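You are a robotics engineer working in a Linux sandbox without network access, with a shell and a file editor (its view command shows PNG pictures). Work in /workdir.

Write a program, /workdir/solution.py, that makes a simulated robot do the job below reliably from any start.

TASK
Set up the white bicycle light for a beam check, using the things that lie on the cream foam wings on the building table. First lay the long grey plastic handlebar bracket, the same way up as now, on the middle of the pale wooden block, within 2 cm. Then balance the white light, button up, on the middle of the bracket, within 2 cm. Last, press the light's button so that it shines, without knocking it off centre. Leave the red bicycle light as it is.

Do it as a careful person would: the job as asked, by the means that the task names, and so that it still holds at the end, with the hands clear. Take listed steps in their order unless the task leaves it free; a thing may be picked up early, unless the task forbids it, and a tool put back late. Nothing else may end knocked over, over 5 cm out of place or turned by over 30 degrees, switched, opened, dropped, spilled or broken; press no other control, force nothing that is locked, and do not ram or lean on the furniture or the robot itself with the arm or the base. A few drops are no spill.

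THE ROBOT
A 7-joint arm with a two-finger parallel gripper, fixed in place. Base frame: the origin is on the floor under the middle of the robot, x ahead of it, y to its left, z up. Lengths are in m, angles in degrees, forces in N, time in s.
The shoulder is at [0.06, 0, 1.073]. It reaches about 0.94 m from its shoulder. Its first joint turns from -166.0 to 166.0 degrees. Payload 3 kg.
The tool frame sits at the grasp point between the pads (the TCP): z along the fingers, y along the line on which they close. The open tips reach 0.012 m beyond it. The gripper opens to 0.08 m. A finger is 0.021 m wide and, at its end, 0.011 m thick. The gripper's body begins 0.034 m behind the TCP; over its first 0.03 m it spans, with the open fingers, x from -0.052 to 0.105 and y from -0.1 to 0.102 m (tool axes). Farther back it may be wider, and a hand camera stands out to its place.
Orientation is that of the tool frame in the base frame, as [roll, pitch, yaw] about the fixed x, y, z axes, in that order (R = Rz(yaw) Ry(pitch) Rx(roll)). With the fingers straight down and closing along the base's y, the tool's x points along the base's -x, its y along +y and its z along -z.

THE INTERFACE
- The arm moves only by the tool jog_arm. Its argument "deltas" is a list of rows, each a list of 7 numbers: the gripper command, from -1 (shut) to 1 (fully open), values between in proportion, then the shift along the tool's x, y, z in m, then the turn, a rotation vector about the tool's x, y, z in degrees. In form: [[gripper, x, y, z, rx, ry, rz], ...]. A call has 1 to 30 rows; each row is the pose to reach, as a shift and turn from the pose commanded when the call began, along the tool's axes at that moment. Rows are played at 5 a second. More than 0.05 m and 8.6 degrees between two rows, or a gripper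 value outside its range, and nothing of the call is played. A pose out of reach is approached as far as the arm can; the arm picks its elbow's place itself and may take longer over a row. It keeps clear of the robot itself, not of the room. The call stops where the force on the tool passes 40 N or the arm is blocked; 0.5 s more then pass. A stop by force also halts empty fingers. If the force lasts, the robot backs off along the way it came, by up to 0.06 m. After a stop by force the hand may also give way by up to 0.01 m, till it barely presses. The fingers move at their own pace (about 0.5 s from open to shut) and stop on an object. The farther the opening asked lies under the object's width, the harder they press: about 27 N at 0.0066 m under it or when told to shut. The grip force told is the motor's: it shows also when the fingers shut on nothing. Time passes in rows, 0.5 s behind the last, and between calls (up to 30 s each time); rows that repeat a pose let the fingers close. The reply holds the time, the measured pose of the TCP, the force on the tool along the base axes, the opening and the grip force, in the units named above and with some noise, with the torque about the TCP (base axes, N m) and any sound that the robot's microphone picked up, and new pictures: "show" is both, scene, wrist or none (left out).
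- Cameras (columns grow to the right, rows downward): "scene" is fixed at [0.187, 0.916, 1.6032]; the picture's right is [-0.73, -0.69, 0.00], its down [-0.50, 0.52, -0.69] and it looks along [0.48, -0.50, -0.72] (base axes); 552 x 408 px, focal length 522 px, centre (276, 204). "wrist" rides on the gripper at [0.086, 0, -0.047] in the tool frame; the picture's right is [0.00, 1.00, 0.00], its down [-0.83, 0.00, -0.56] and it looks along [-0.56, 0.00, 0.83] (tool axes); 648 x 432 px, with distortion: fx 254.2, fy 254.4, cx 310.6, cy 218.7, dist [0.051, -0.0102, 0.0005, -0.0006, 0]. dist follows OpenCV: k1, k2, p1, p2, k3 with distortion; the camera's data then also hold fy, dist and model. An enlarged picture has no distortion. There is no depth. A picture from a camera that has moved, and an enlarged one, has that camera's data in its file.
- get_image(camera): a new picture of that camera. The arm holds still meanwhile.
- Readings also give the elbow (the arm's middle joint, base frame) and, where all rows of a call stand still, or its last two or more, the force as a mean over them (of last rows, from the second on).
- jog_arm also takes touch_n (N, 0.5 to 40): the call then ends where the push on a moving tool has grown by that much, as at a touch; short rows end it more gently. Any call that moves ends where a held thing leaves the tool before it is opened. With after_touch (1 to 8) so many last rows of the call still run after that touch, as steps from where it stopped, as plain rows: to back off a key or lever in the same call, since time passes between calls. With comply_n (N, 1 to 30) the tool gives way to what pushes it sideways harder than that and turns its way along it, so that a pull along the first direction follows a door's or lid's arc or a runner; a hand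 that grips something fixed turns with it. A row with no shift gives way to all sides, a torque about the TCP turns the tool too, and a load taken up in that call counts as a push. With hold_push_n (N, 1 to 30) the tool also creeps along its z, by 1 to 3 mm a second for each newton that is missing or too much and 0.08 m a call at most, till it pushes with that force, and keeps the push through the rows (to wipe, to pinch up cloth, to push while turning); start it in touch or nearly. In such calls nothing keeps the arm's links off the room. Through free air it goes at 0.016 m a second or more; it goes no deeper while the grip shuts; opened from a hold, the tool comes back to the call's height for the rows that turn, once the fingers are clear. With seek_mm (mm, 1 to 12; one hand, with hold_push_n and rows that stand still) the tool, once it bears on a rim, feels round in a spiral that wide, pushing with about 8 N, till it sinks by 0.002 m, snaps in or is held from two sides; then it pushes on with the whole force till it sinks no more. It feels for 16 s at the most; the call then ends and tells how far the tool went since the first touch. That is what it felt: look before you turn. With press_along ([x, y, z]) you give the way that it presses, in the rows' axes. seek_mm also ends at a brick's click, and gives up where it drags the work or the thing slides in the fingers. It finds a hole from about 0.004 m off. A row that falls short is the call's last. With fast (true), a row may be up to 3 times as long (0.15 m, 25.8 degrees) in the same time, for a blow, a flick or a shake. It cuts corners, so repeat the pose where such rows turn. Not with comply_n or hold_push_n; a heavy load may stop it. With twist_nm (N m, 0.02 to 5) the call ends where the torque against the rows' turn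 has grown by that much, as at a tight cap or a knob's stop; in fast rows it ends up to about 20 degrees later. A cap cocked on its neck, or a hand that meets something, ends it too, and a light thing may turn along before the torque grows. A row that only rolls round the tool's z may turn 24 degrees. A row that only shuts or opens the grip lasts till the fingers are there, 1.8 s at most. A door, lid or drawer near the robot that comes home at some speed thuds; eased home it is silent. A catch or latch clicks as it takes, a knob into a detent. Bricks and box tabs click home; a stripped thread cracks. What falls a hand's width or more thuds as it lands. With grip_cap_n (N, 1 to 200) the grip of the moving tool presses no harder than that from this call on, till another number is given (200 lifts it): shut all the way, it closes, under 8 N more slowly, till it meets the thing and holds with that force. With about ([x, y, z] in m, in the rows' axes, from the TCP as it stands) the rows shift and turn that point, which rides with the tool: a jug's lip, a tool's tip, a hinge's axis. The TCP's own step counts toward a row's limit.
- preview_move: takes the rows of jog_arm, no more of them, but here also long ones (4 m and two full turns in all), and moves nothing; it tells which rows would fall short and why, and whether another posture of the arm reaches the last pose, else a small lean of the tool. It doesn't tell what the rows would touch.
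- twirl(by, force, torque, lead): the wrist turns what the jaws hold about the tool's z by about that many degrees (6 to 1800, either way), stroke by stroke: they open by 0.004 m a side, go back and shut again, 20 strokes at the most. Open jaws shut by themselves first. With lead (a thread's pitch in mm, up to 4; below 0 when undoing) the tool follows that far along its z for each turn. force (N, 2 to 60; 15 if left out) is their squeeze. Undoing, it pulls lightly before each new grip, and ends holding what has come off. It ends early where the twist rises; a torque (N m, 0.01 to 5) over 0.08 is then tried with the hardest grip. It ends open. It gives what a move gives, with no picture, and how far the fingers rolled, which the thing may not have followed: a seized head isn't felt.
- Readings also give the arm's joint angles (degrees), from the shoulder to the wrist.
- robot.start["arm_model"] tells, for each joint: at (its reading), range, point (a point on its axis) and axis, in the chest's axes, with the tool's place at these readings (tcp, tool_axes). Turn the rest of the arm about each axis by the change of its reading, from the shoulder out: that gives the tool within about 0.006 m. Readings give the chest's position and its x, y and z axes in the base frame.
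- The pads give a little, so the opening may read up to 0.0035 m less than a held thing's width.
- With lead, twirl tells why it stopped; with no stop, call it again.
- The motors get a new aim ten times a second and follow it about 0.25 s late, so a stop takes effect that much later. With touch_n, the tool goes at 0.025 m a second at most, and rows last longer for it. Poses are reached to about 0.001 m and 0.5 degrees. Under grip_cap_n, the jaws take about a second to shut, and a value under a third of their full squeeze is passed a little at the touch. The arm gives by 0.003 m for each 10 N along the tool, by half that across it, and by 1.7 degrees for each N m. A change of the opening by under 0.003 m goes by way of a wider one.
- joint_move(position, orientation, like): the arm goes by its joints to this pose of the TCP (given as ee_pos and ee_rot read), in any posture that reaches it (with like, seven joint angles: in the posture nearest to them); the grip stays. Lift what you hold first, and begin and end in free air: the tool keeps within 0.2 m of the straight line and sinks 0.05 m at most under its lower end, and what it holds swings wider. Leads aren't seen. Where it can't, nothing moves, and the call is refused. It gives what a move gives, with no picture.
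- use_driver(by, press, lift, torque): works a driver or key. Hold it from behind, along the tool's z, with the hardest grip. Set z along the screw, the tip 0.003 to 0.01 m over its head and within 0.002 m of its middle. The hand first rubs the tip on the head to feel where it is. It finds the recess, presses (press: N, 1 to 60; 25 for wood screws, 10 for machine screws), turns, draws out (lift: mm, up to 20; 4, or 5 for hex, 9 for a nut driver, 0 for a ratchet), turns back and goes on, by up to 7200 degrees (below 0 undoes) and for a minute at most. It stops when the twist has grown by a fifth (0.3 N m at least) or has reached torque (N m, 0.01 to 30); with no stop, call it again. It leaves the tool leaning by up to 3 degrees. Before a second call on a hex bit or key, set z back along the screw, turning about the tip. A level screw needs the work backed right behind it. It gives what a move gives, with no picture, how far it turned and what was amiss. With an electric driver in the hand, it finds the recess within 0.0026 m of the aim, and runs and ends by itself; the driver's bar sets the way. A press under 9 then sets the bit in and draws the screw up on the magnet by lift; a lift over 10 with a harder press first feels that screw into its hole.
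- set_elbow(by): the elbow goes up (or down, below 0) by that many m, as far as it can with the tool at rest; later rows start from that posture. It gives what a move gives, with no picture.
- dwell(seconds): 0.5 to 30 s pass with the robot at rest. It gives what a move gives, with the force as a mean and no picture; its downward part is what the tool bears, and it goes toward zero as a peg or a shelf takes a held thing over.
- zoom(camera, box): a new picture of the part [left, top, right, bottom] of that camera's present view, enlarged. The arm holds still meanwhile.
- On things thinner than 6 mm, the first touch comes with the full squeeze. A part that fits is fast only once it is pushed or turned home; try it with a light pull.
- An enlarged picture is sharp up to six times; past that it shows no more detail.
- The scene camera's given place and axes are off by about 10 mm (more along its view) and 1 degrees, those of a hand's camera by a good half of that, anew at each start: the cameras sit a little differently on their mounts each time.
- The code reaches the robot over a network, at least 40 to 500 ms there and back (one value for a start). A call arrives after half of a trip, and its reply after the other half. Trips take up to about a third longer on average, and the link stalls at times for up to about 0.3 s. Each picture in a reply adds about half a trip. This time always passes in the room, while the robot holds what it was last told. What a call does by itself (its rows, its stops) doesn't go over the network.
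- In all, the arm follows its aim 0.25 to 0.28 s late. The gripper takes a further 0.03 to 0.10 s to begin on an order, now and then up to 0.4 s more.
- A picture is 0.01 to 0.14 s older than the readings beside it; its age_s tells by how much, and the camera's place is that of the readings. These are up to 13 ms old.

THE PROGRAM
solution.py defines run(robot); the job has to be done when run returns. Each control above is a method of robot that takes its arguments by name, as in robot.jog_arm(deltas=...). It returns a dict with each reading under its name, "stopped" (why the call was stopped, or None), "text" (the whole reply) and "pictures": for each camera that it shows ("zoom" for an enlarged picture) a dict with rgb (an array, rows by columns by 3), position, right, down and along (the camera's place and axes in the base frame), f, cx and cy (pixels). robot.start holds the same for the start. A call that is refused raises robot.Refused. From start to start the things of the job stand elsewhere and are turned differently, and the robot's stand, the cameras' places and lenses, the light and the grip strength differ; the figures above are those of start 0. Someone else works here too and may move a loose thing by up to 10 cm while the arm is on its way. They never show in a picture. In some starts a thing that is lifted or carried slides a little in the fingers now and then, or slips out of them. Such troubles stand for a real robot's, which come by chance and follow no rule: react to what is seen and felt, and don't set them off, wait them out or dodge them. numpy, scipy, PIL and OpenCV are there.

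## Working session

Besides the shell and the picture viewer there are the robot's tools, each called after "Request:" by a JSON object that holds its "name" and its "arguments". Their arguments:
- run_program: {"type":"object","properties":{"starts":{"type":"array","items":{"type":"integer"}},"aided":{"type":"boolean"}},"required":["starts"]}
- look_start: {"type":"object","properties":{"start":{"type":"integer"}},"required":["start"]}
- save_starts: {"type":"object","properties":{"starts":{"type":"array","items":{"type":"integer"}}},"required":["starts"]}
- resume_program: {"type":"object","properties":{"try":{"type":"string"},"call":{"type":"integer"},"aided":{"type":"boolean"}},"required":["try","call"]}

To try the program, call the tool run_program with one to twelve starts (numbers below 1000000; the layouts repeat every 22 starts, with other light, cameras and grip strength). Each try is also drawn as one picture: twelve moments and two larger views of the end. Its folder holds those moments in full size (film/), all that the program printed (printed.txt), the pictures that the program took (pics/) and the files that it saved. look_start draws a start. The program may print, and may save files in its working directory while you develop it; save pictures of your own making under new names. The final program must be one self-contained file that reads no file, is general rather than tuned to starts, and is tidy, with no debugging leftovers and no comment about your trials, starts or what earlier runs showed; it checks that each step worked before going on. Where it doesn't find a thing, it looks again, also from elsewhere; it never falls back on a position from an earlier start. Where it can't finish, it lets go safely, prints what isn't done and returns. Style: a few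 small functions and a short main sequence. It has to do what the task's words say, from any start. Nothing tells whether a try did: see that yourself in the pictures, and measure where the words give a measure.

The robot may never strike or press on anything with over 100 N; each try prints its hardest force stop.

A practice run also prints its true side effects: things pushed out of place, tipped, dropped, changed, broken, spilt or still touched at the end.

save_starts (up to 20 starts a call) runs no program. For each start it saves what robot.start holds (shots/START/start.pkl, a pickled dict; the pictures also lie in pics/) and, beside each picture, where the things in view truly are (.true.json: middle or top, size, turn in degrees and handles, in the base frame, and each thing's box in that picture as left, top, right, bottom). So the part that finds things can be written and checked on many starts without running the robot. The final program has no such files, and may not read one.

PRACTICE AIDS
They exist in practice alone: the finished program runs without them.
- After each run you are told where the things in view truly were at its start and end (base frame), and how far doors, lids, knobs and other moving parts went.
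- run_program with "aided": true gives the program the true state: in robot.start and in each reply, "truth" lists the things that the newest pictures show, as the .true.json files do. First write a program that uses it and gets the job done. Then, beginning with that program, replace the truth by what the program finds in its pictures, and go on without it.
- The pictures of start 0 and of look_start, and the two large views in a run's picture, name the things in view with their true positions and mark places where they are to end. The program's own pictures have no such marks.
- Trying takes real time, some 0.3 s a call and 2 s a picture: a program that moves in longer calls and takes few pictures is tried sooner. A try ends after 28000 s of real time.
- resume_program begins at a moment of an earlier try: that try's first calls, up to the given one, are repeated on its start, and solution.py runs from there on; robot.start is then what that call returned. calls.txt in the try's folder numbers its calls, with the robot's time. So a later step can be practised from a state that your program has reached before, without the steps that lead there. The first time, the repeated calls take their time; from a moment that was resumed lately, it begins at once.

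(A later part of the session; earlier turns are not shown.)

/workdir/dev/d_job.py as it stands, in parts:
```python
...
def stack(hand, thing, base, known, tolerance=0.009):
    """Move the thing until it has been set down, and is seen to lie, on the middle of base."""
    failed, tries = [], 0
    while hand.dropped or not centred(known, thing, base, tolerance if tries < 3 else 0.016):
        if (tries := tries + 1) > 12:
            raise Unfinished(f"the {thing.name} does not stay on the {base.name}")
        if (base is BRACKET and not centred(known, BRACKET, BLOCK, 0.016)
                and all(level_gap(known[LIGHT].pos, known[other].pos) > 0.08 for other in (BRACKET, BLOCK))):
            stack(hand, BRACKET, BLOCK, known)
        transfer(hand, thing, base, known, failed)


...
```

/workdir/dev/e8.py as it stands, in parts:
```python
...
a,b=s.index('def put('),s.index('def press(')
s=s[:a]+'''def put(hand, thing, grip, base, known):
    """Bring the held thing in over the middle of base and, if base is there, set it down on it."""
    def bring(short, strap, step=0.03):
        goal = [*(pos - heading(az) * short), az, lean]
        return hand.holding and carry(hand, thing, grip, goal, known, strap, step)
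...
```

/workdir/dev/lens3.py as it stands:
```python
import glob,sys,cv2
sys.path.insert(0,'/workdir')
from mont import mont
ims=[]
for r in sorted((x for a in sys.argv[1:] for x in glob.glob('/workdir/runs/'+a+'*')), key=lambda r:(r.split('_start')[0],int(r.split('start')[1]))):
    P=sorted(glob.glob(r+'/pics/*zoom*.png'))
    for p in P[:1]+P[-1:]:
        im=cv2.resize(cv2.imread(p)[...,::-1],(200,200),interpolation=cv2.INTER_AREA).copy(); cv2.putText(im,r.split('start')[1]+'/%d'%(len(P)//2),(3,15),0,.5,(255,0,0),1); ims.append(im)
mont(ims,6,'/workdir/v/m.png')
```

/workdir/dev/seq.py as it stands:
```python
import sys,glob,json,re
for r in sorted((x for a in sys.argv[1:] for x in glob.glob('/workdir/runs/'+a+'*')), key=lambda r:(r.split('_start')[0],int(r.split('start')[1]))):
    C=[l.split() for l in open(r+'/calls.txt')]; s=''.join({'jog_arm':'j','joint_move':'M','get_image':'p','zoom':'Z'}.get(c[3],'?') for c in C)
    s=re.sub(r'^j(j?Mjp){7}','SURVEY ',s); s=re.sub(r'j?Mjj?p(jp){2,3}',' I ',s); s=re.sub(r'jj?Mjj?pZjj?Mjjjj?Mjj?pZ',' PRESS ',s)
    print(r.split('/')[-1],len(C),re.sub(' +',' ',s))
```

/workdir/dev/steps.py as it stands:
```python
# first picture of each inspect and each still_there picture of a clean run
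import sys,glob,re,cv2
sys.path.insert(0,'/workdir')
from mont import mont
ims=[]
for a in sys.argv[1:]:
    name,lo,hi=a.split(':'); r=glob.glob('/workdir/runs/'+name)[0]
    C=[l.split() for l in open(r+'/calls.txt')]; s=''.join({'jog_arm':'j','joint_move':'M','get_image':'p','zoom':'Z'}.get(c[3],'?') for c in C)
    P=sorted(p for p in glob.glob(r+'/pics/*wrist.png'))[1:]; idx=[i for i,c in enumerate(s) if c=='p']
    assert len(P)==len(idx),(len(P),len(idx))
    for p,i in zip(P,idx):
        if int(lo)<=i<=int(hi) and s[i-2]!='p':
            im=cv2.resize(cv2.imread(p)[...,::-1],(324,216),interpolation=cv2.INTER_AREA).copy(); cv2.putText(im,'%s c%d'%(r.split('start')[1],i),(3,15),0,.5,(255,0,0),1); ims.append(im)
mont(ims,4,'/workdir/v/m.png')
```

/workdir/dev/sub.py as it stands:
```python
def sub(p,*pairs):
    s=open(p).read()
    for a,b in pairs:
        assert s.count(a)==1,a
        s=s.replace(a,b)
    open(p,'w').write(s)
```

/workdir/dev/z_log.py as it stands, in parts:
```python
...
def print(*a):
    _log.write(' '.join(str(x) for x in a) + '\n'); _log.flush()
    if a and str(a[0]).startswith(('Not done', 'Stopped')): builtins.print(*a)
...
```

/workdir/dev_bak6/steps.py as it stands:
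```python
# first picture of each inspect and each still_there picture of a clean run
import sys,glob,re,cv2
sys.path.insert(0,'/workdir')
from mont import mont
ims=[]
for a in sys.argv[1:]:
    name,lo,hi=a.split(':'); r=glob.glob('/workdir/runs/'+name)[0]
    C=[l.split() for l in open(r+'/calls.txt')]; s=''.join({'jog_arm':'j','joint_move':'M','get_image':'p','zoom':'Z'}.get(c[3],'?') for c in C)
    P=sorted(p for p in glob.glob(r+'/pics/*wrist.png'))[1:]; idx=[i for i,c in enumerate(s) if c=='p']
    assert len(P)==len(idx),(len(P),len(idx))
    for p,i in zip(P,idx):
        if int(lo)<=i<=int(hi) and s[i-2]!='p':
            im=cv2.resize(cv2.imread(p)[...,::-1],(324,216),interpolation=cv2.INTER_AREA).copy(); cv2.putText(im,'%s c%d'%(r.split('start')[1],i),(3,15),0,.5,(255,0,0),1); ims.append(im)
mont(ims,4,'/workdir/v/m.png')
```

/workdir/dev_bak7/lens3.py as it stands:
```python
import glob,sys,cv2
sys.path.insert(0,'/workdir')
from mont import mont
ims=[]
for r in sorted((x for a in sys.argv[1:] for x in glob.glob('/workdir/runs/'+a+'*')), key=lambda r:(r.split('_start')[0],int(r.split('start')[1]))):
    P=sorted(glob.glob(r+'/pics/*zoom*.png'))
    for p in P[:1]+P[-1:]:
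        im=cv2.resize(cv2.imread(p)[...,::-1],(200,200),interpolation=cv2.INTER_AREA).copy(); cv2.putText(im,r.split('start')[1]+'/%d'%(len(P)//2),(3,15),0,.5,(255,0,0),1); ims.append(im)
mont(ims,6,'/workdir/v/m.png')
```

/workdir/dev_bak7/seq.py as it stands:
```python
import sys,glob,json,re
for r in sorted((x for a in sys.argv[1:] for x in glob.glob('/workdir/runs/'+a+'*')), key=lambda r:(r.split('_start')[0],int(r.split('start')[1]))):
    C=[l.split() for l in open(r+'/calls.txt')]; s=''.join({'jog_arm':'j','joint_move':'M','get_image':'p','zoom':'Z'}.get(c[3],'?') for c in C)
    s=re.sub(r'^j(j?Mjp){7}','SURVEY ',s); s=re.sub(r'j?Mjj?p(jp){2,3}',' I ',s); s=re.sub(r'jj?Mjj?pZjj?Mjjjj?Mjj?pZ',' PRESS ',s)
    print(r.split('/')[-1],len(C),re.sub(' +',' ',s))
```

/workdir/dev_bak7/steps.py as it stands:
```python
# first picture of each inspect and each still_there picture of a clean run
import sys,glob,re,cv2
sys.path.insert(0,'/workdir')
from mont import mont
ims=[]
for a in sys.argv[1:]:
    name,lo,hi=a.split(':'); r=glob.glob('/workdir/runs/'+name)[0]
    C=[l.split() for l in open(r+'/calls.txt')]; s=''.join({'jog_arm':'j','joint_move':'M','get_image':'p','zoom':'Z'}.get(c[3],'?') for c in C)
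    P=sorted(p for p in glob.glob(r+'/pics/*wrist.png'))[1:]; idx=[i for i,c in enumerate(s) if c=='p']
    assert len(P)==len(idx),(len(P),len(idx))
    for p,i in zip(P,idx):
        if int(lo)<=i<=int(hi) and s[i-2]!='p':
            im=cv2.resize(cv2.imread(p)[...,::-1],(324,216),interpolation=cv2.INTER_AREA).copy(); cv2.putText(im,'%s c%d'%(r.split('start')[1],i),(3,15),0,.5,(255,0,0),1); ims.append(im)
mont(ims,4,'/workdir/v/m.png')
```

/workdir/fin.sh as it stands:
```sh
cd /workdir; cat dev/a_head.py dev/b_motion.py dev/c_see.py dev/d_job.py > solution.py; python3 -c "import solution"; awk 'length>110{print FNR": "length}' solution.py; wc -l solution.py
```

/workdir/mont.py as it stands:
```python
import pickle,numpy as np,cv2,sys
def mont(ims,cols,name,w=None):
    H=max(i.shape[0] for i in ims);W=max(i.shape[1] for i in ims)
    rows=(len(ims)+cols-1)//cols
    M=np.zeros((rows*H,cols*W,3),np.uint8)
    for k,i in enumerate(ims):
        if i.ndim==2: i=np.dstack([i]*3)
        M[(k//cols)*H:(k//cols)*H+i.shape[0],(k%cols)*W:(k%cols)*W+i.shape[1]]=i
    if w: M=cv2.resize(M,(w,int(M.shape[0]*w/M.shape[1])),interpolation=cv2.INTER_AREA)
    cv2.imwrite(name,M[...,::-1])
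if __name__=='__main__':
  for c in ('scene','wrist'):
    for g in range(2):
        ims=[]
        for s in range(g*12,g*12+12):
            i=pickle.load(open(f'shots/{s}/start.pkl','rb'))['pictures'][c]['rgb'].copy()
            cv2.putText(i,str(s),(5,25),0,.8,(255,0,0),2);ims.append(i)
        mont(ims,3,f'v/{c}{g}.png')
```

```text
truly, at the start (base frame, m): handlebar bracket middle [0.391, 0.647, 0.902], turned -90.0 degrees; spruce block middle [0.572, 0.484, 0.896], turned 1.0 degrees; white bicycle light middle [0.471, 0.331, 0.903], turned 1.0 degrees; white light button middle [0.474, 0.331, 0.912], slid to -0.0 (shut 0.0, open 0.001); rubber strap middle [0.525, 0.327, 0.898], turned to 0.2 degrees (shut -85.0, open 85.0); blue battery pack middle [0.293, 0.329, 0.915], turned -96.0 degrees; foam wing middle [0.289, 0.432, 0.884], turned -90.0 degrees; balance lead middle [0.202, 0.324, 0.911], turned to -0.1 degrees (shut -80.0, open 80.0); black battery lead middle [0.217, 0.331, 0.898], turned to -0.3 degrees (shut -70.0, open 70.0); red battery lead middle [0.214, 0.345, 0.9], turned to -0.5 degrees (shut -70.0, open 70.0); white battery pack middle [0.344, 0.49, 0.904], turned -88.0 degrees; black battery lead middle [0.179, 0.366, 0.902], turned to 0.0 degrees (shut -80.0, open 80.0); red battery lead middle [0.149, 0.364, 0.925], turned to -0.0 degrees (shut -80.0, open 80.0)
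truly, at the end (base frame, m): handlebar bracket middle [0.577, 0.489, 0.915], turned -141.0 degrees; spruce block middle [0.572, 0.484, 0.896], turned 1.0 degrees; white bicycle light middle [0.578, 0.488, 0.934], turned -143.0 degrees; white light button middle [0.576, 0.486, 0.944], slid to -0.0 (shut 0.0, open 0.001); rubber strap middle [0.532, 0.458, 0.931], turned to 0.0 degrees (shut -85.0, open 85.0); white battery pack middle [0.344, 0.49, 0.904], turned -88.0 degrees; foam wing middle [0.289, 0.432, 0.884], turned -90.0 degrees; blue battery pack middle [0.293, 0.329, 0.915], turned -96.0 degrees; fibreboard building board middle [0.373, 0.555, 0.874], turned -90.0 degrees; blue battery pack middle [0.303, 0.607, 0.914], turned -94.0 degrees; balance lead middle [0.227, 0.485, 0.899], turned to -1.8 degrees (shut -80.0, open 80.0); foam wing middle [0.285, 0.688, 0.883], turned -90.0 degrees; black battery lead middle [0.208, 0.475, 0.89], turned to 0.0 degrees (shut -80.0, open 80.0); red light button middle [0.675, 0.651, 0.91], slid to -0.0 (shut 0.0, open 0.001); red bicycle light middle [0.672, 0.65, 0.9], turned 0.0 degrees; red battery lead middle [0.214, 0.345, 0.9], turned to -0.6 degrees (shut -70.0, open 70.0)
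truly, parts that move: white light button slides from 0 (shut) to 1 (open) mm: -0 at the start, -0 to -0 on the way, -0 at the end; rubber strap turns from -85 (shut) to 85 (open) degrees: 0.2 at the start, 0 to 43.3 on the way, 0 at the end; balance lead turns from -80 (shut) to 80 (open) degrees: -0.1 at the start, -1.8 to -0.1 on the way, -1.8 at the end; black battery lead turns from -70 (shut) to 70 (open) degrees: -0.3 at the start, -0.7 to -0.3 on the way, -0.7 at the end; red battery lead turns from -70 (shut) to 70 (open) degrees: -0.5 at the start, -0.6 to -0.5 on the way, -0.6 at the end; black battery lead turns from -80 (shut) to 80 (open) degrees: 0 at the start, 0 to 0 on the way, 0 at the end; red battery lead turns from -80 (shut) to 80 (open) degrees: -0 at the start, -0 to -0 on the way, -0 at the end; balance lead turns from -80 (shut) to 80 (open) degrees: -0.9 at the start, -1.5 to -0.9 on the way, -1.5 at the end

start 124: the program ran to its end; ended at 341 s after 143 calls; force stops 0; side effects: none; picture: runs/059_start124/film.png
truly, at the start (base frame, m): handlebar bracket middle [0.576, 0.758, 0.897], turned -90.0 degrees; spruce block middle [0.698, 0.448, 0.898], turned 173.0 degrees; white bicycle light middle [0.625, 0.329, 0.903], turned 5.0 degrees; white light button middle [0.628, 0.329, 0.913], slid to -0.0 (shut 0.0, open 0.001); white battery pack middle [0.344, 0.489, 0.904], turned -88.0 degrees; balance lead middle [0.227, 0.485, 0.9], turned to -0.9 degrees (shut -80.0, open 80.0); blue battery pack middle [0.293, 0.329, 0.915], turned -96.0 degrees; red battery lead middle [0.259, 0.484, 0.893], turned to -0.6 degrees (shut -70.0, open 70.0); black battery lead middle [0.263, 0.479, 0.892], turned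 to -0.4 degrees (shut -70.0, open 70.0); black battery lead middle [0.172, 0.439, 0.903], turned to 0.0 degrees (shut -80.0, open 80.0); red battery lead middle [0.149, 0.364, 0.925], turned to -0.0 degrees (shut -80.0, open 80.0); balance lead middle [0.15, 0.482, 0.914], turned to -0.0 degrees (shut -80.0, open 80.0); black battery lead middle [0.208, 0.475, 0.89], turned to 0.0 degrees (shut -80.0, open 80.0); foam wing middle [0.289, 0.432, 0.884], turned -90.0 degrees; red battery lead middle [0.214, 0.345, 0.9], turned to -0.5 degrees (shut -70.0, open 70.0); balance lead middle [0.202, 0.324, 0.911], turned to -0.1 degrees (shut -80.0, open 80.0)
truly, at the end (base frame, m): handlebar bracket middle [0.702, 0.45, 0.918], turned -149.0 degrees; spruce block middle [0.698, 0.448, 0.898], turned 173.0 degrees; white bicycle light middle [0.702, 0.451, 0.936], turned -149.0 degrees; white light button middle [0.699, 0.45, 0.946], slid to -0.0 (shut 0.0, open 0.001); rubber strap middle [0.654, 0.427, 0.937], turned to -10.2 degrees (shut -85.0, open 85.0); red light button middle [0.675, 0.65, 0.91], slid to -0.0 (shut 0.0, open 0.001); red bicycle light middle [0.672, 0.65, 0.9], turned 0.0 degrees; foam wing middle [0.289, 0.432, 0.884], turned -90.0 degrees; white battery pack middle [0.344, 0.49, 0.904], turned -88.0 degrees; rubber strap middle [0.727, 0.631, 0.896], turned to 0.2 degrees (shut -85.0, open 85.0); blue battery pack middle [0.293, 0.329, 0.915], turned -96.0 degrees; fibreboard building board middle [0.373, 0.555, 0.874], turned -90.0 degrees; black battery lead middle [0.263, 0.479, 0.892], turned to -0.5 degrees (shut -70.0, open 70.0); blue battery pack middle [0.303, 0.607, 0.914], turned -94.0 degrees; red battery lead middle [0.259, 0.484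, 0.893], turned to -1.0 degrees (shut -70.0, open 70.0); balance lead middle [0.227, 0.485, 0.899], turned to -1.8 degrees (shut -80.0, open 80.0)
truly, parts that move: white light button slides from 0 (shut) to 1 (open) mm: -0 at the start, -0 to -0 on the way, -0 at the end; balance lead turns from -80 (shut) to 80 (open) degrees: -0.9 at the start, -1.4 to -0.9 on the way, -1.4 at the end; red battery lead turns from -70 (shut) to 70 (open) degrees: -0.6 at the start, -0.6 to -0.6 on the way, -0.6 at the end; black battery lead turns from -70 (shut) to 70 (open) degrees: -0.4 at the start, -0.5 to -0.4 on the way, -0.5 at the end; black battery lead turns from -80 (shut) to 80 (open) degrees: 0 at the start, 0 to 0 on the way, 0 at the end; red battery lead turns from -80 (shut) to 80 (open) degrees: -0 at the start, -0 to -0 on the way, -0 at the end; balance lead turns from -80 (shut) to 80 (open) degrees: -0 at the start, -0 to -0 on the way, -0 at the end; black battery lead turns from -80 (shut) to 80 (open) degrees: 0 at the start, 0 to 0 on the way, 0 at the end

start 125: the program ran to its end; ended at 318 s after 145 calls; force stops 0; side effects: none; picture: runs/059_start125/film.png
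truly, at the start (base frame, m): handlebar bracket middle [0.516, 0.662, 0.902], turned -90.0 degrees; spruce block middle [0.663, 0.393, 0.9], turned 11.0 degrees; white bicycle light middle [0.525, 0.412, 0.899], turned 79.0 degrees; white light button middle [0.526, 0.416, 0.908], slid to -0.0 (shut 0.0, open 0.001); silver battery pack marked 7 middle [0.06, 0.488, 0.903], turned -88.0 degrees; silver battery pack marked 2 middle [0.062, 0.608, 0.91], turned -85.0 degrees; balance lead middle [0.15, 0.482, 0.914], turned to -0.0 degrees (shut -80.0, open 80.0); striped battery pack middle [-0.103, 0.509, 0.902], turned -90.0 degrees; balance lead middle [0.144, 0.617, 0.927], turned to -0.0 degrees (shut -80.0, open 80.0); black battery lead middle [0.139, 0.471, 0.906], turned to -0.2 degrees (shut -70.0, open 70.0); red battery lead middle [0.138, 0.614, 0.915], turned to -0.1 degrees (shut -70.0, open 70.0); red battery lead middle [0.141, 0.475, 0.899], turned to -0.2 degrees (shut -70.0, open 70.0); black battery lead middle [0.131, 0.623, 0.906], turned to -0.1 degrees (shut -70.0, open 70.0); striped battery pack middle [-0.118, 0.622, 0.91], turned -87.0 degrees; red battery lead middle [0.146, 0.641, 0.915], turned to -0.0 degrees (shut -80.0, open 80.0); black battery lead middle [0.172, 0.439, 0.903], turned to 0.0 degrees (shut -80.0, open 80.0)
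truly, at the end (base frame, m): handlebar bracket middle [0.668, 0.395, 0.92], turned -151.0 degrees; spruce block middle [0.663, 0.393, 0.9], turned 11.0 degrees; white bicycle light middle [0.667, 0.394, 0.939], turned -154.0 degrees; white light button middle [0.665, 0.394, 0.949], slid to -0.0 (shut 0.0, open 0.001); rubber strap middle [0.617, 0.374, 0.937], turned to -3.3 degrees (shut -85.0, open 85.0); foam wing middle [0.289, 0.432, 0.884], turned -90.0 degrees; white battery pack middle [0.344, 0.49, 0.904], turned -88.0 degrees; blue battery pack middle [0.293, 0.329, 0.915], turned -96.0 degrees; red light button middle [0.675, 0.651, 0.91], slid to -0.0 (shut 0.0, open 0.001); red bicycle light middle [0.672, 0.65, 0.9], turned 0.0 degrees; rubber strap middle [0.727, 0.631, 0.896], turned to 0.2 degrees (shut -85.0, open 85.0); fibreboard building board middle [0.373, 0.555, 0.874], turned -90.0 degrees; blue battery pack middle [0.303, 0.607, 0.914], turned -94.0 degrees; red battery lead middle [0.214, 0.345, 0.9], turned to -0.6 degrees (shut -70.0, open 70.0); balance lead middle [0.227, 0.485, 0.9], turned to -1.7 degrees (shut -80.0, open 80.0); balance lead middle [0.202, 0.324, 0.91], turned to -0.5 degrees (shut -80.0, open 80.0)
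truly, parts that move: white light button slides from 0 (shut) to 1 (open) mm: -0 at the start, -0 to -0 on the way, -0 at the end; balance lead turns from -80 (shut) to 80 (open) degrees: -0 at the start, -0 to -0 on the way, -0 at the end; balance lead turns from -80 (shut) to 80 (open) degrees: -0 at the start, -0 to -0 on the way, -0 at the end; black battery lead turns from -70 (shut) to 70 (open) degrees: -0.2 at the start, -0.2 to -0.2 on the way, -0.2 at the end; red battery lead turns from -70 (shut) to 70 (open) degrees: -0.1 at the start, -0.1 to -0.1 on the way, -0.1 at the end; red battery lead turns from -70 (shut) to 70 (open) degrees: -0.2 at the start, -0.2 to -0.2 on the way, -0.2 at the end; black battery lead turns from -70 (shut) to 70 (open) degrees: -0.1 at the start, -0.1 to -0.1 on the way, -0.1 at the end; red battery lead turns from -80 (shut) to 80 (open) degrees: -0 at the start, -0 to -0 on the way, -0 at the end

start 126: the program ran to its end; ended at 271 s after 125 calls; force stops 0; side effects: none; picture: runs/059_start126/film.png
truly, at the start (base frame, m): handlebar bracket middle [0.61, 0.663, 0.902], turned -90.0 degrees; spruce block middle [0.602, 0.46, 0.897], turned 161.0 degrees; white bicycle light middle [0.39, 0.417, 0.898], turned -157.0 degrees; white light button middle [0.388, 0.416, 0.908], slid to -0.0 (shut 0.0, open 0.001); blue battery pack middle [0.293, 0.329, 0.915], turned -96.0 degrees; rubber strap middle [0.339, 0.399, 0.893], turned to 0.2 degrees (shut -85.0, open 85.0); foam wing middle [0.289, 0.432, 0.884], turned -90.0 degrees; balance lead middle [0.202, 0.324, 0.911], turned to -0.1 degrees (shut -80.0, open 80.0); black battery lead middle [0.217, 0.331, 0.898], turned to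 -0.3 degrees (shut -70.0, open 70.0); red battery lead middle [0.214, 0.345, 0.9], turned to -0.5 degrees (shut -70.0, open 70.0); black battery lead middle [0.179, 0.366, 0.902], turned to 0.0 degrees (shut -80.0, open 80.0); red battery lead middle [0.149, 0.364, 0.925], turned to -0.0 degrees (shut -80.0, open 80.0); white battery pack middle [0.344, 0.489, 0.904], turned -88.0 degrees; black battery lead middle [0.133, 0.357, 0.913], turned to -0.0 degrees (shut -80.0, open 80.0); red battery lead middle [0.169, 0.388, 0.894], turned to 0.0 degrees (shut -80.0, open 80.0); balance lead middle [0.119, 0.331, 0.905], turned to -0.1 degrees (shut -80.0, open 80.0)
truly, at the end (base frame, m): handlebar bracket middle [0.599, 0.46, 0.917], turned -146.0 degrees; spruce block middle [0.602, 0.46, 0.897], turned 161.0 degrees; white bicycle light middle [0.595, 0.461, 0.936], turned -147.0 degrees; white light button middle [0.593, 0.46, 0.946], slid to -0.0 (shut 0.0, open 0.001); rubber strap middle [0.547, 0.435, 0.932], turned to 0.5 degrees (shut -85.0, open 85.0); white battery pack middle [0.344, 0.49, 0.904], turned -88.0 degrees; foam wing middle [0.289, 0.432, 0.884], turned -90.0 degrees; blue battery pack middle [0.293, 0.329, 0.915], turned -96.0 degrees; fibreboard building board middle [0.373, 0.555, 0.874], turned -90.0 degrees; blue battery pack middle [0.303, 0.607, 0.914], turned -94.0 degrees; balance lead middle [0.227, 0.485, 0.9], turned to -1.5 degrees (shut -80.0, open 80.0); red light button middle [0.676, 0.651, 0.91], slid to -0.0 (shut 0.0, open 0.001); red bicycle light middle [0.674, 0.65, 0.9], turned 0.0 degrees; red battery lead middle [0.214, 0.345, 0.9], turned to -0.6 degrees (shut -70.0, open 70.0); black battery lead middle [0.208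, 0.475, 0.89], turned to 0.0 degrees (shut -80.0, open 80.0); black battery lead middle [0.217, 0.331, 0.898], turned to -0.7 degrees (shut -70.0, open 70.0)
truly, parts that move: white light button slides from 0 (shut) to 1 (open) mm: -0 at the start, -0 to -0 on the way, -0 at the end; rubber strap turns from -85 (shut) to 85 (open) degrees: 0.2 at the start, -1.2 to 25.5 on the way, 0.5 at the end; balance lead turns from -80 (shut) to 80 (open) degrees: -0.1 at the start, -0.1 to -0.1 on the way, -0.1 at the end; black battery lead turns from -70 (shut) to 70 (open) degrees: -0.3 at the start, -0.7 to -0.3 on the way, -0.7 at the end; red battery lead turns from -70 (shut) to 70 (open) degrees: -0.5 at the start, -0.6 to -0.5 on the way, -0.6 at the end; black battery lead turns from -80 (shut) to 80 (open) degrees: 0 at the start, 0 to 0 on the way, 0 at the end; red battery lead turns from -80 (shut) to 80 (open) degrees: -0 at the start, -0 to -0 on the way, -0 at the end; black battery lead turns from -80 (shut) to 80 (open) degrees: -0 at the start, -0 to -0 on the way, -0 at the end

start 128: the program ran to its end; ended at 568 s after 289 calls; force stops 0; side effects: none; picture: runs/059_start128/film.png
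truly, at the start (base frame, m): handlebar bracket middle [0.572, 0.726, 0.901], turned -90.0 degrees; spruce block middle [0.753, 0.501, 0.898], turned -169.0 degrees; white bicycle light middle [0.558, 0.391, 0.902], turned -82.0 degrees; white light button middle [0.559, 0.389, 0.912], slid to -0.0 (shut 0.0, open 0.001); blue battery pack middle [0.343, 0.379, 0.915], turned -96.0 degrees; balance lead middle [0.252, 0.374, 0.911], turned to -0.1 degrees (shut -80.0, open 80.0); red battery lead middle [0.264, 0.395, 0.9], turned to -0.5 degrees (shut -70.0, open 70.0); white battery pack middle [0.394, 0.54, 0.904], turned -88.0 degrees; black battery lead middle [0.267, 0.381, 0.898], turned to -0.3 degrees (shut -70.0, open 70.0); red battery lead middle [0.199, 0.414, 0.925], turned to -0.0 degrees (shut -80.0, open 80.0); foam wing middle [0.339, 0.482, 0.884], turned -90.0 degrees; black battery lead middle [0.313, 0.529, 0.892], turned to -0.4 degrees (shut -70.0, open 70.0); red battery lead middle [0.309, 0.534, 0.893], turned to -0.6 degrees (shut -70.0, open 70.0); balance lead middle [0.277, 0.535, 0.9], turned to -1.0 degrees (shut -80.0, open 80.0); black battery lead middle [0.229, 0.416, 0.902], turned to 0.0 degrees (shut -80.0, open 80.0); black battery lead middle [0.222, 0.489, 0.903], turned to 0.0 degrees (shut -80.0, open 80.0)
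truly, at the end (base frame, m): handlebar bracket middle [0.753, 0.506, 0.917], turned -151.0 degrees; spruce block middle [0.753, 0.506, 0.897], turned -172.0 degrees; white bicycle light middle [0.756, 0.505, 0.936], turned -147.0 degrees; white light button middle [0.754, 0.504, 0.946], slid to -0.0 (shut 0.0, open 0.001); rubber strap middle [0.709, 0.479, 0.934], turned to -3.6 degrees (shut -85.0, open 85.0); foam wing middle [0.339, 0.482, 0.884], turned -90.0 degrees; white battery pack middle [0.394, 0.54, 0.904], turned -88.0 degrees; red light button middle [0.725, 0.701, 0.91], slid to -0.0 (shut 0.0, open 0.001); red bicycle light middle [0.722, 0.7, 0.9], turned 0.0 degrees; blue battery pack middle [0.343, 0.379, 0.915], turned -96.0 degrees; rubber strap middle [0.777, 0.681, 0.896], turned to 0.2 degrees (shut -85.0, open 85.0); fibreboard building board middle [0.423, 0.605, 0.874], turned -90.0 degrees; black battery lead middle [0.313, 0.529, 0.892], turned to -0.5 degrees (shut -70.0, open 70.0); red battery lead middle [0.309, 0.534, 0.893], turned to -1.0 degrees (shut -70.0, open 70.0); blue battery pack middle [0.353, 0.657, 0.914], turned -94.0 degrees; balance lead middle [0.277, 0.535, 0.898], turned to -3.1 degrees (shut -80.0, open 80.0)
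truly, parts that move: white light button slides from 0 (shut) to 1 (open) mm: -0 at the start, -0 to -0 on the way, -0 at the end; balance lead turns from -80 (shut) to 80 (open) degrees: -0.1 at the start, -1.2 to -0.1 on the way, -1.2 at the end; red battery lead turns from -70 (shut) to 70 (open) degrees: -0.5 at the start, -0.5 to -0.5 on the way, -0.5 at the end; black battery lead turns from -70 (shut) to 70 (open) degrees: -0.3 at the start, -1.8 to -0.3 on the way, -1.8 at the end; red battery lead turns from -80 (shut) to 80 (open) degrees: -0 at the start, -0 to -0 on the way, -0 at the end; black battery lead turns from -70 (shut) to 70 (open) degrees: -0.4 at the start, -0.5 to -0.4 on the way, -0.5 at the end; red battery lead turns from -70 (shut) to 70 (open) degrees: -0.6 at the start, -1 to -0.6 on the way, -1 at the end; balance lead turns from -80 (shut) to 80 (open) degrees: -1 at the start, -2.7 to -1 on the way, -2.7 at the end
```

```bash
cd /workdir && cmp solution.py final_v5.py; cat runs/059*/printed.txt; python3 dev/seq.py 059; python3 dev/lens3.py 059
```

```text
059_start114 154 SURVEY I I I jMjpjjjj I I jMjpjjjjpjjjjjj I jMjpjjjjjpjjjjj I PRESS I j
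059_start115 125 SURVEY I I I jMjpjjjjpjjjjjj I jMjpjjjjjpjjjjj I PRESS I j
059_start117 192 SURVEY I I I jMjp I I jMjpjjjj I I jMjpjjjj I I jMjpjjjjpjjjjjj I jMjpjjjjjpjjjjj I PRESS I j
059_start119 144 SURVEY I I I jMjpjjjjpjjjjjj I jMjp I I jjMjpjjjjjpjjjjj I PRESS I j
059_start121 120 SURVEY I I I jMjpjjjjpjjjjjj I jMjpjjjjjpjjjjj I PRESS I j
059_start122 245 SURVEY I I I jMjjjj I I jMjpjjjjpjjjjjj I jMjpjjj I jjMjjjj I jjMjjjjjjMjjjj I jjMjpjjj I jjMjjjjjjjjj I jjMjpjjjjjpjjjjj I PRESS I j
059_start123 127 SURVEY I I I jMjpjjjjpjjjjjj I jMjpjjjjjjpjjjjj I PRESS I j
059_start124 143 SURVEY I I I jMjjjj I I jMjpjjjjpjjjjjj I jMjpjjjjjjpjjjjj I PRESS I j
059_start125 145 SURVEY I I I jMjp I I jMjpjjjjpjjjjjj I jMjpjjjjjpjjjjj I PRESS I j
059_start126 125 SURVEY I I I jMjpjjjjpjjjjj I jMjpjjjjjpjjjjj I PRESS I j
059_start128 289 SURVEY I I I jMjpjjjj I I jMjpjjjjpjjjjj I jMjpjjjjjjjj I jjMjpjjjj I I jjMjpjjjjj I I I jMjpjjjj I jMjpjjjj I jMjpjjj I jjMjjjjjjpjjjjj I PRESS I j
```

View /workdir/v/m.png

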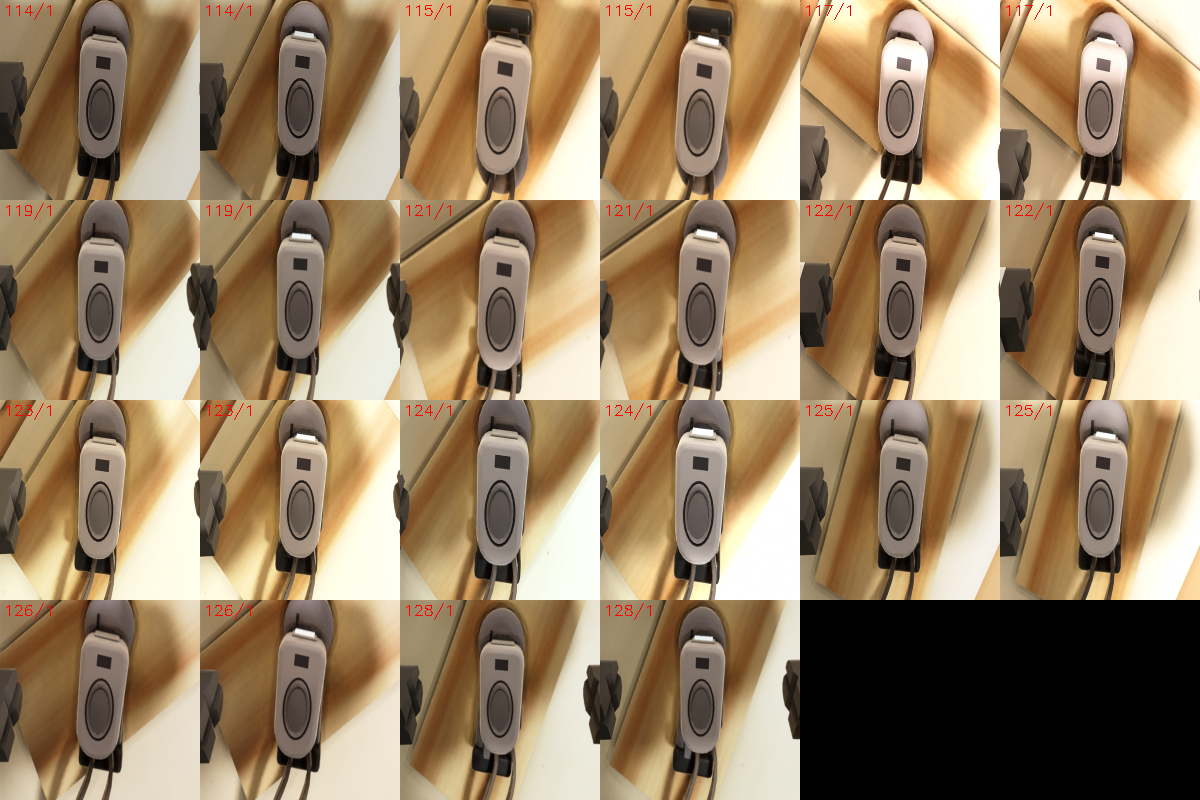

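```bash
cd /workdir && python3 dev/steps.py 059_start128:42:262 && python3 - <<'E'
import cv2
m=cv2.imread('v/m.png'); print(m.shape)
E
```

```text
(1296, 1296, 3)
```

View /workdir/v/m.png

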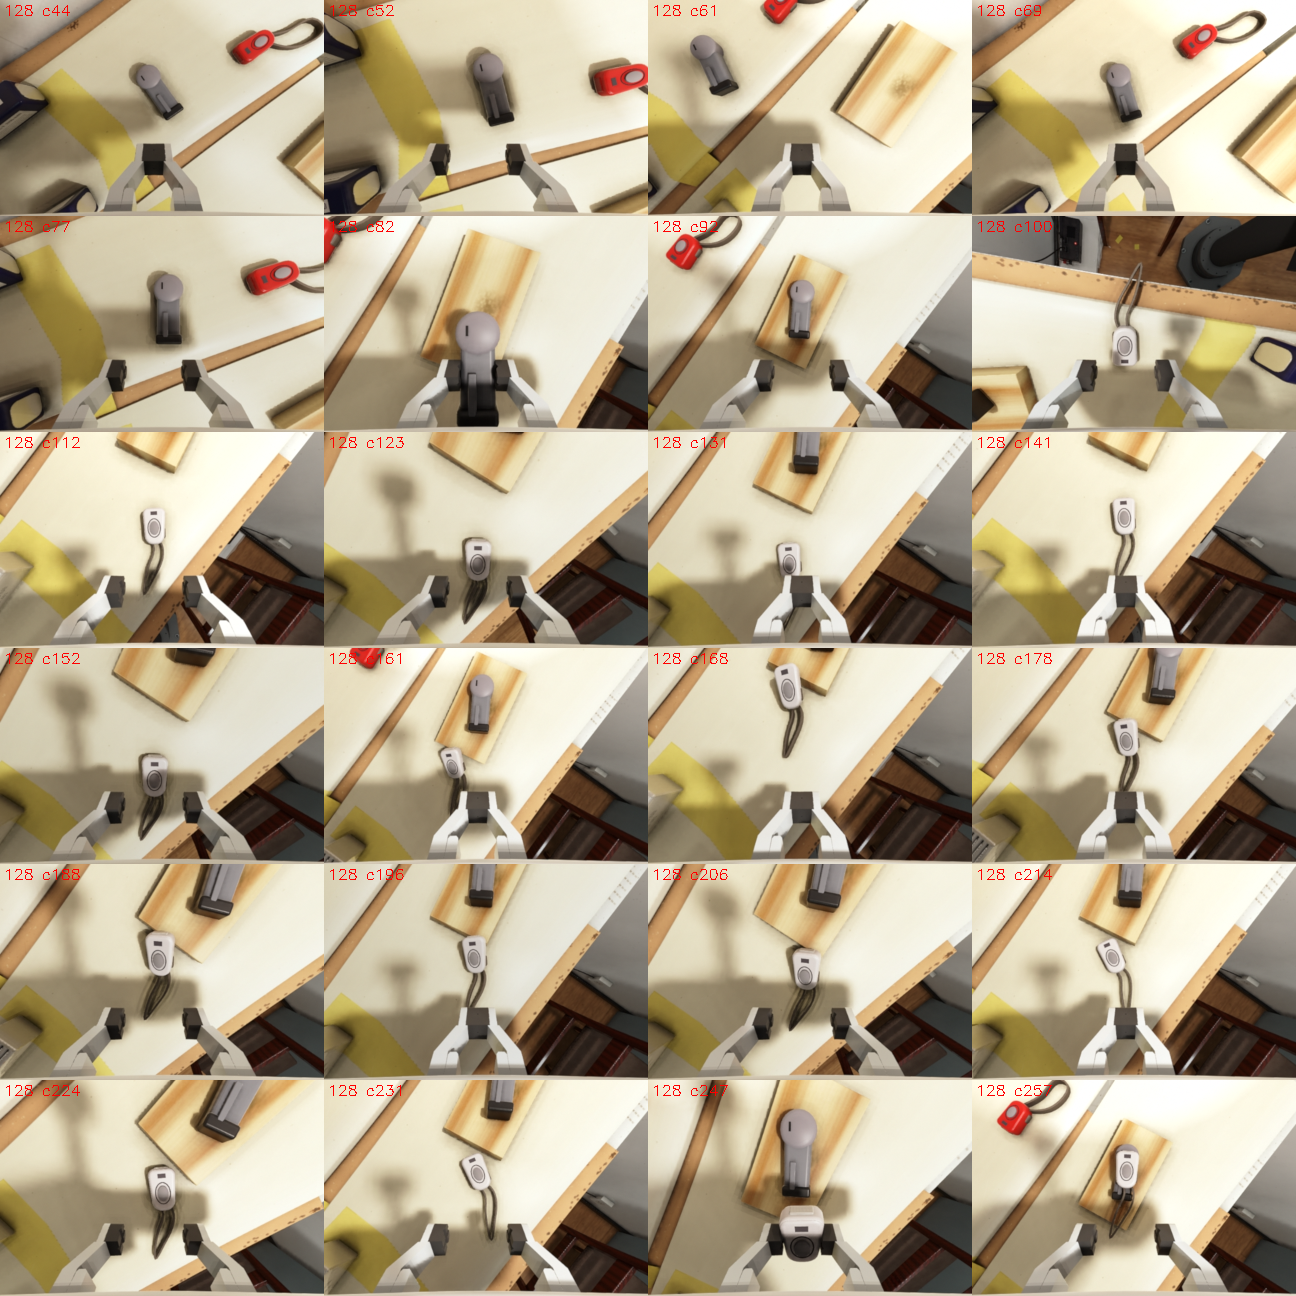

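```bash
cd /workdir && python3 dev/steps.py 059_start114:40:85 059_start117:40:125 059_start122:92:215 && python3 - <<'E'
import cv2
m=cv2.imread('v/m.png'); cv2.imwrite('v/m.png',cv2.resize(m,None,fx=.8,fy=.8,interpolation=cv2.INTER_AREA))
E
```

```text
(no output)
```

View /workdir/v/m.png

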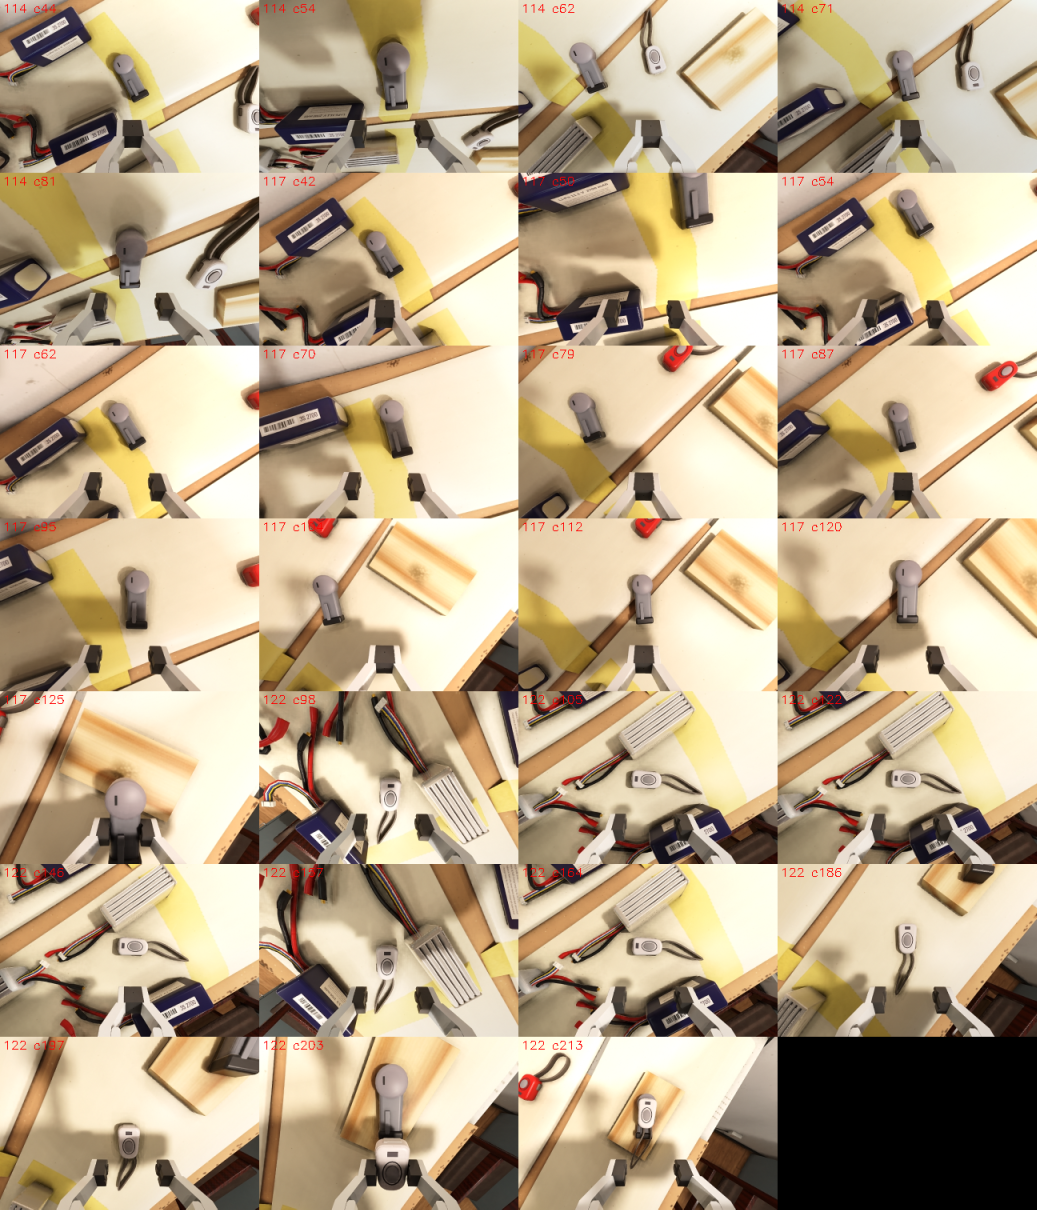

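```bash
cd /workdir && python3 - <<'E'
import sys; sys.path.insert(0,'dev')
from sub import sub
sub('dev/d_job.py',("(tries := tries + 1) > 12","(tries := tries + 1) > 20"))
E
sh fin.sh && cp solution.py final_v6.py && diff final_v5.py final_v6.py; grep -nE "open\(|pickle|truth|print\(|import " solution.py; python3 - <<'E'
import ast,re
src=open('/workdir/solution.py').read(); t=ast.parse(src)
names=[n.name for n in ast.walk(t) if isinstance(n,(ast.FunctionDef,ast.ClassDef))]+[x.id for n in t.body if isinstance(n,ast.Assign) for g in n.targets for x in ast.walk(g) if isinstance(x,ast.Name)]+[a.asname or a.name for n in t.body if isinstance(n,(ast.Import,ast.ImportFrom)) for a in n.names]
print('unused:',[n for n in names if len(re.findall(r'\b'+n+r'\b',src))<2])
E
```

```text
912 solution.py
868c868
<         if (tries := tries + 1) > 12:
---
>         if (tries := tries + 1) > 20:
2:from collections import namedtuple
3:from functools import cache, cached_property
4:from itertools import chain, combinations, product
6:import cv2
7:import numpy as np
8:from scipy.ndimage import maximum_filter1d
9:from scipy.optimize import least_squares
10:from scipy.spatial.transform import Rotation
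894:            print(f"Not done: the {thing.name} is not on the middle of the {base.name}.")
896:        print("Not done: the white light is not switched on.")
909:        print("Stopped:", reason)
unused: []
```

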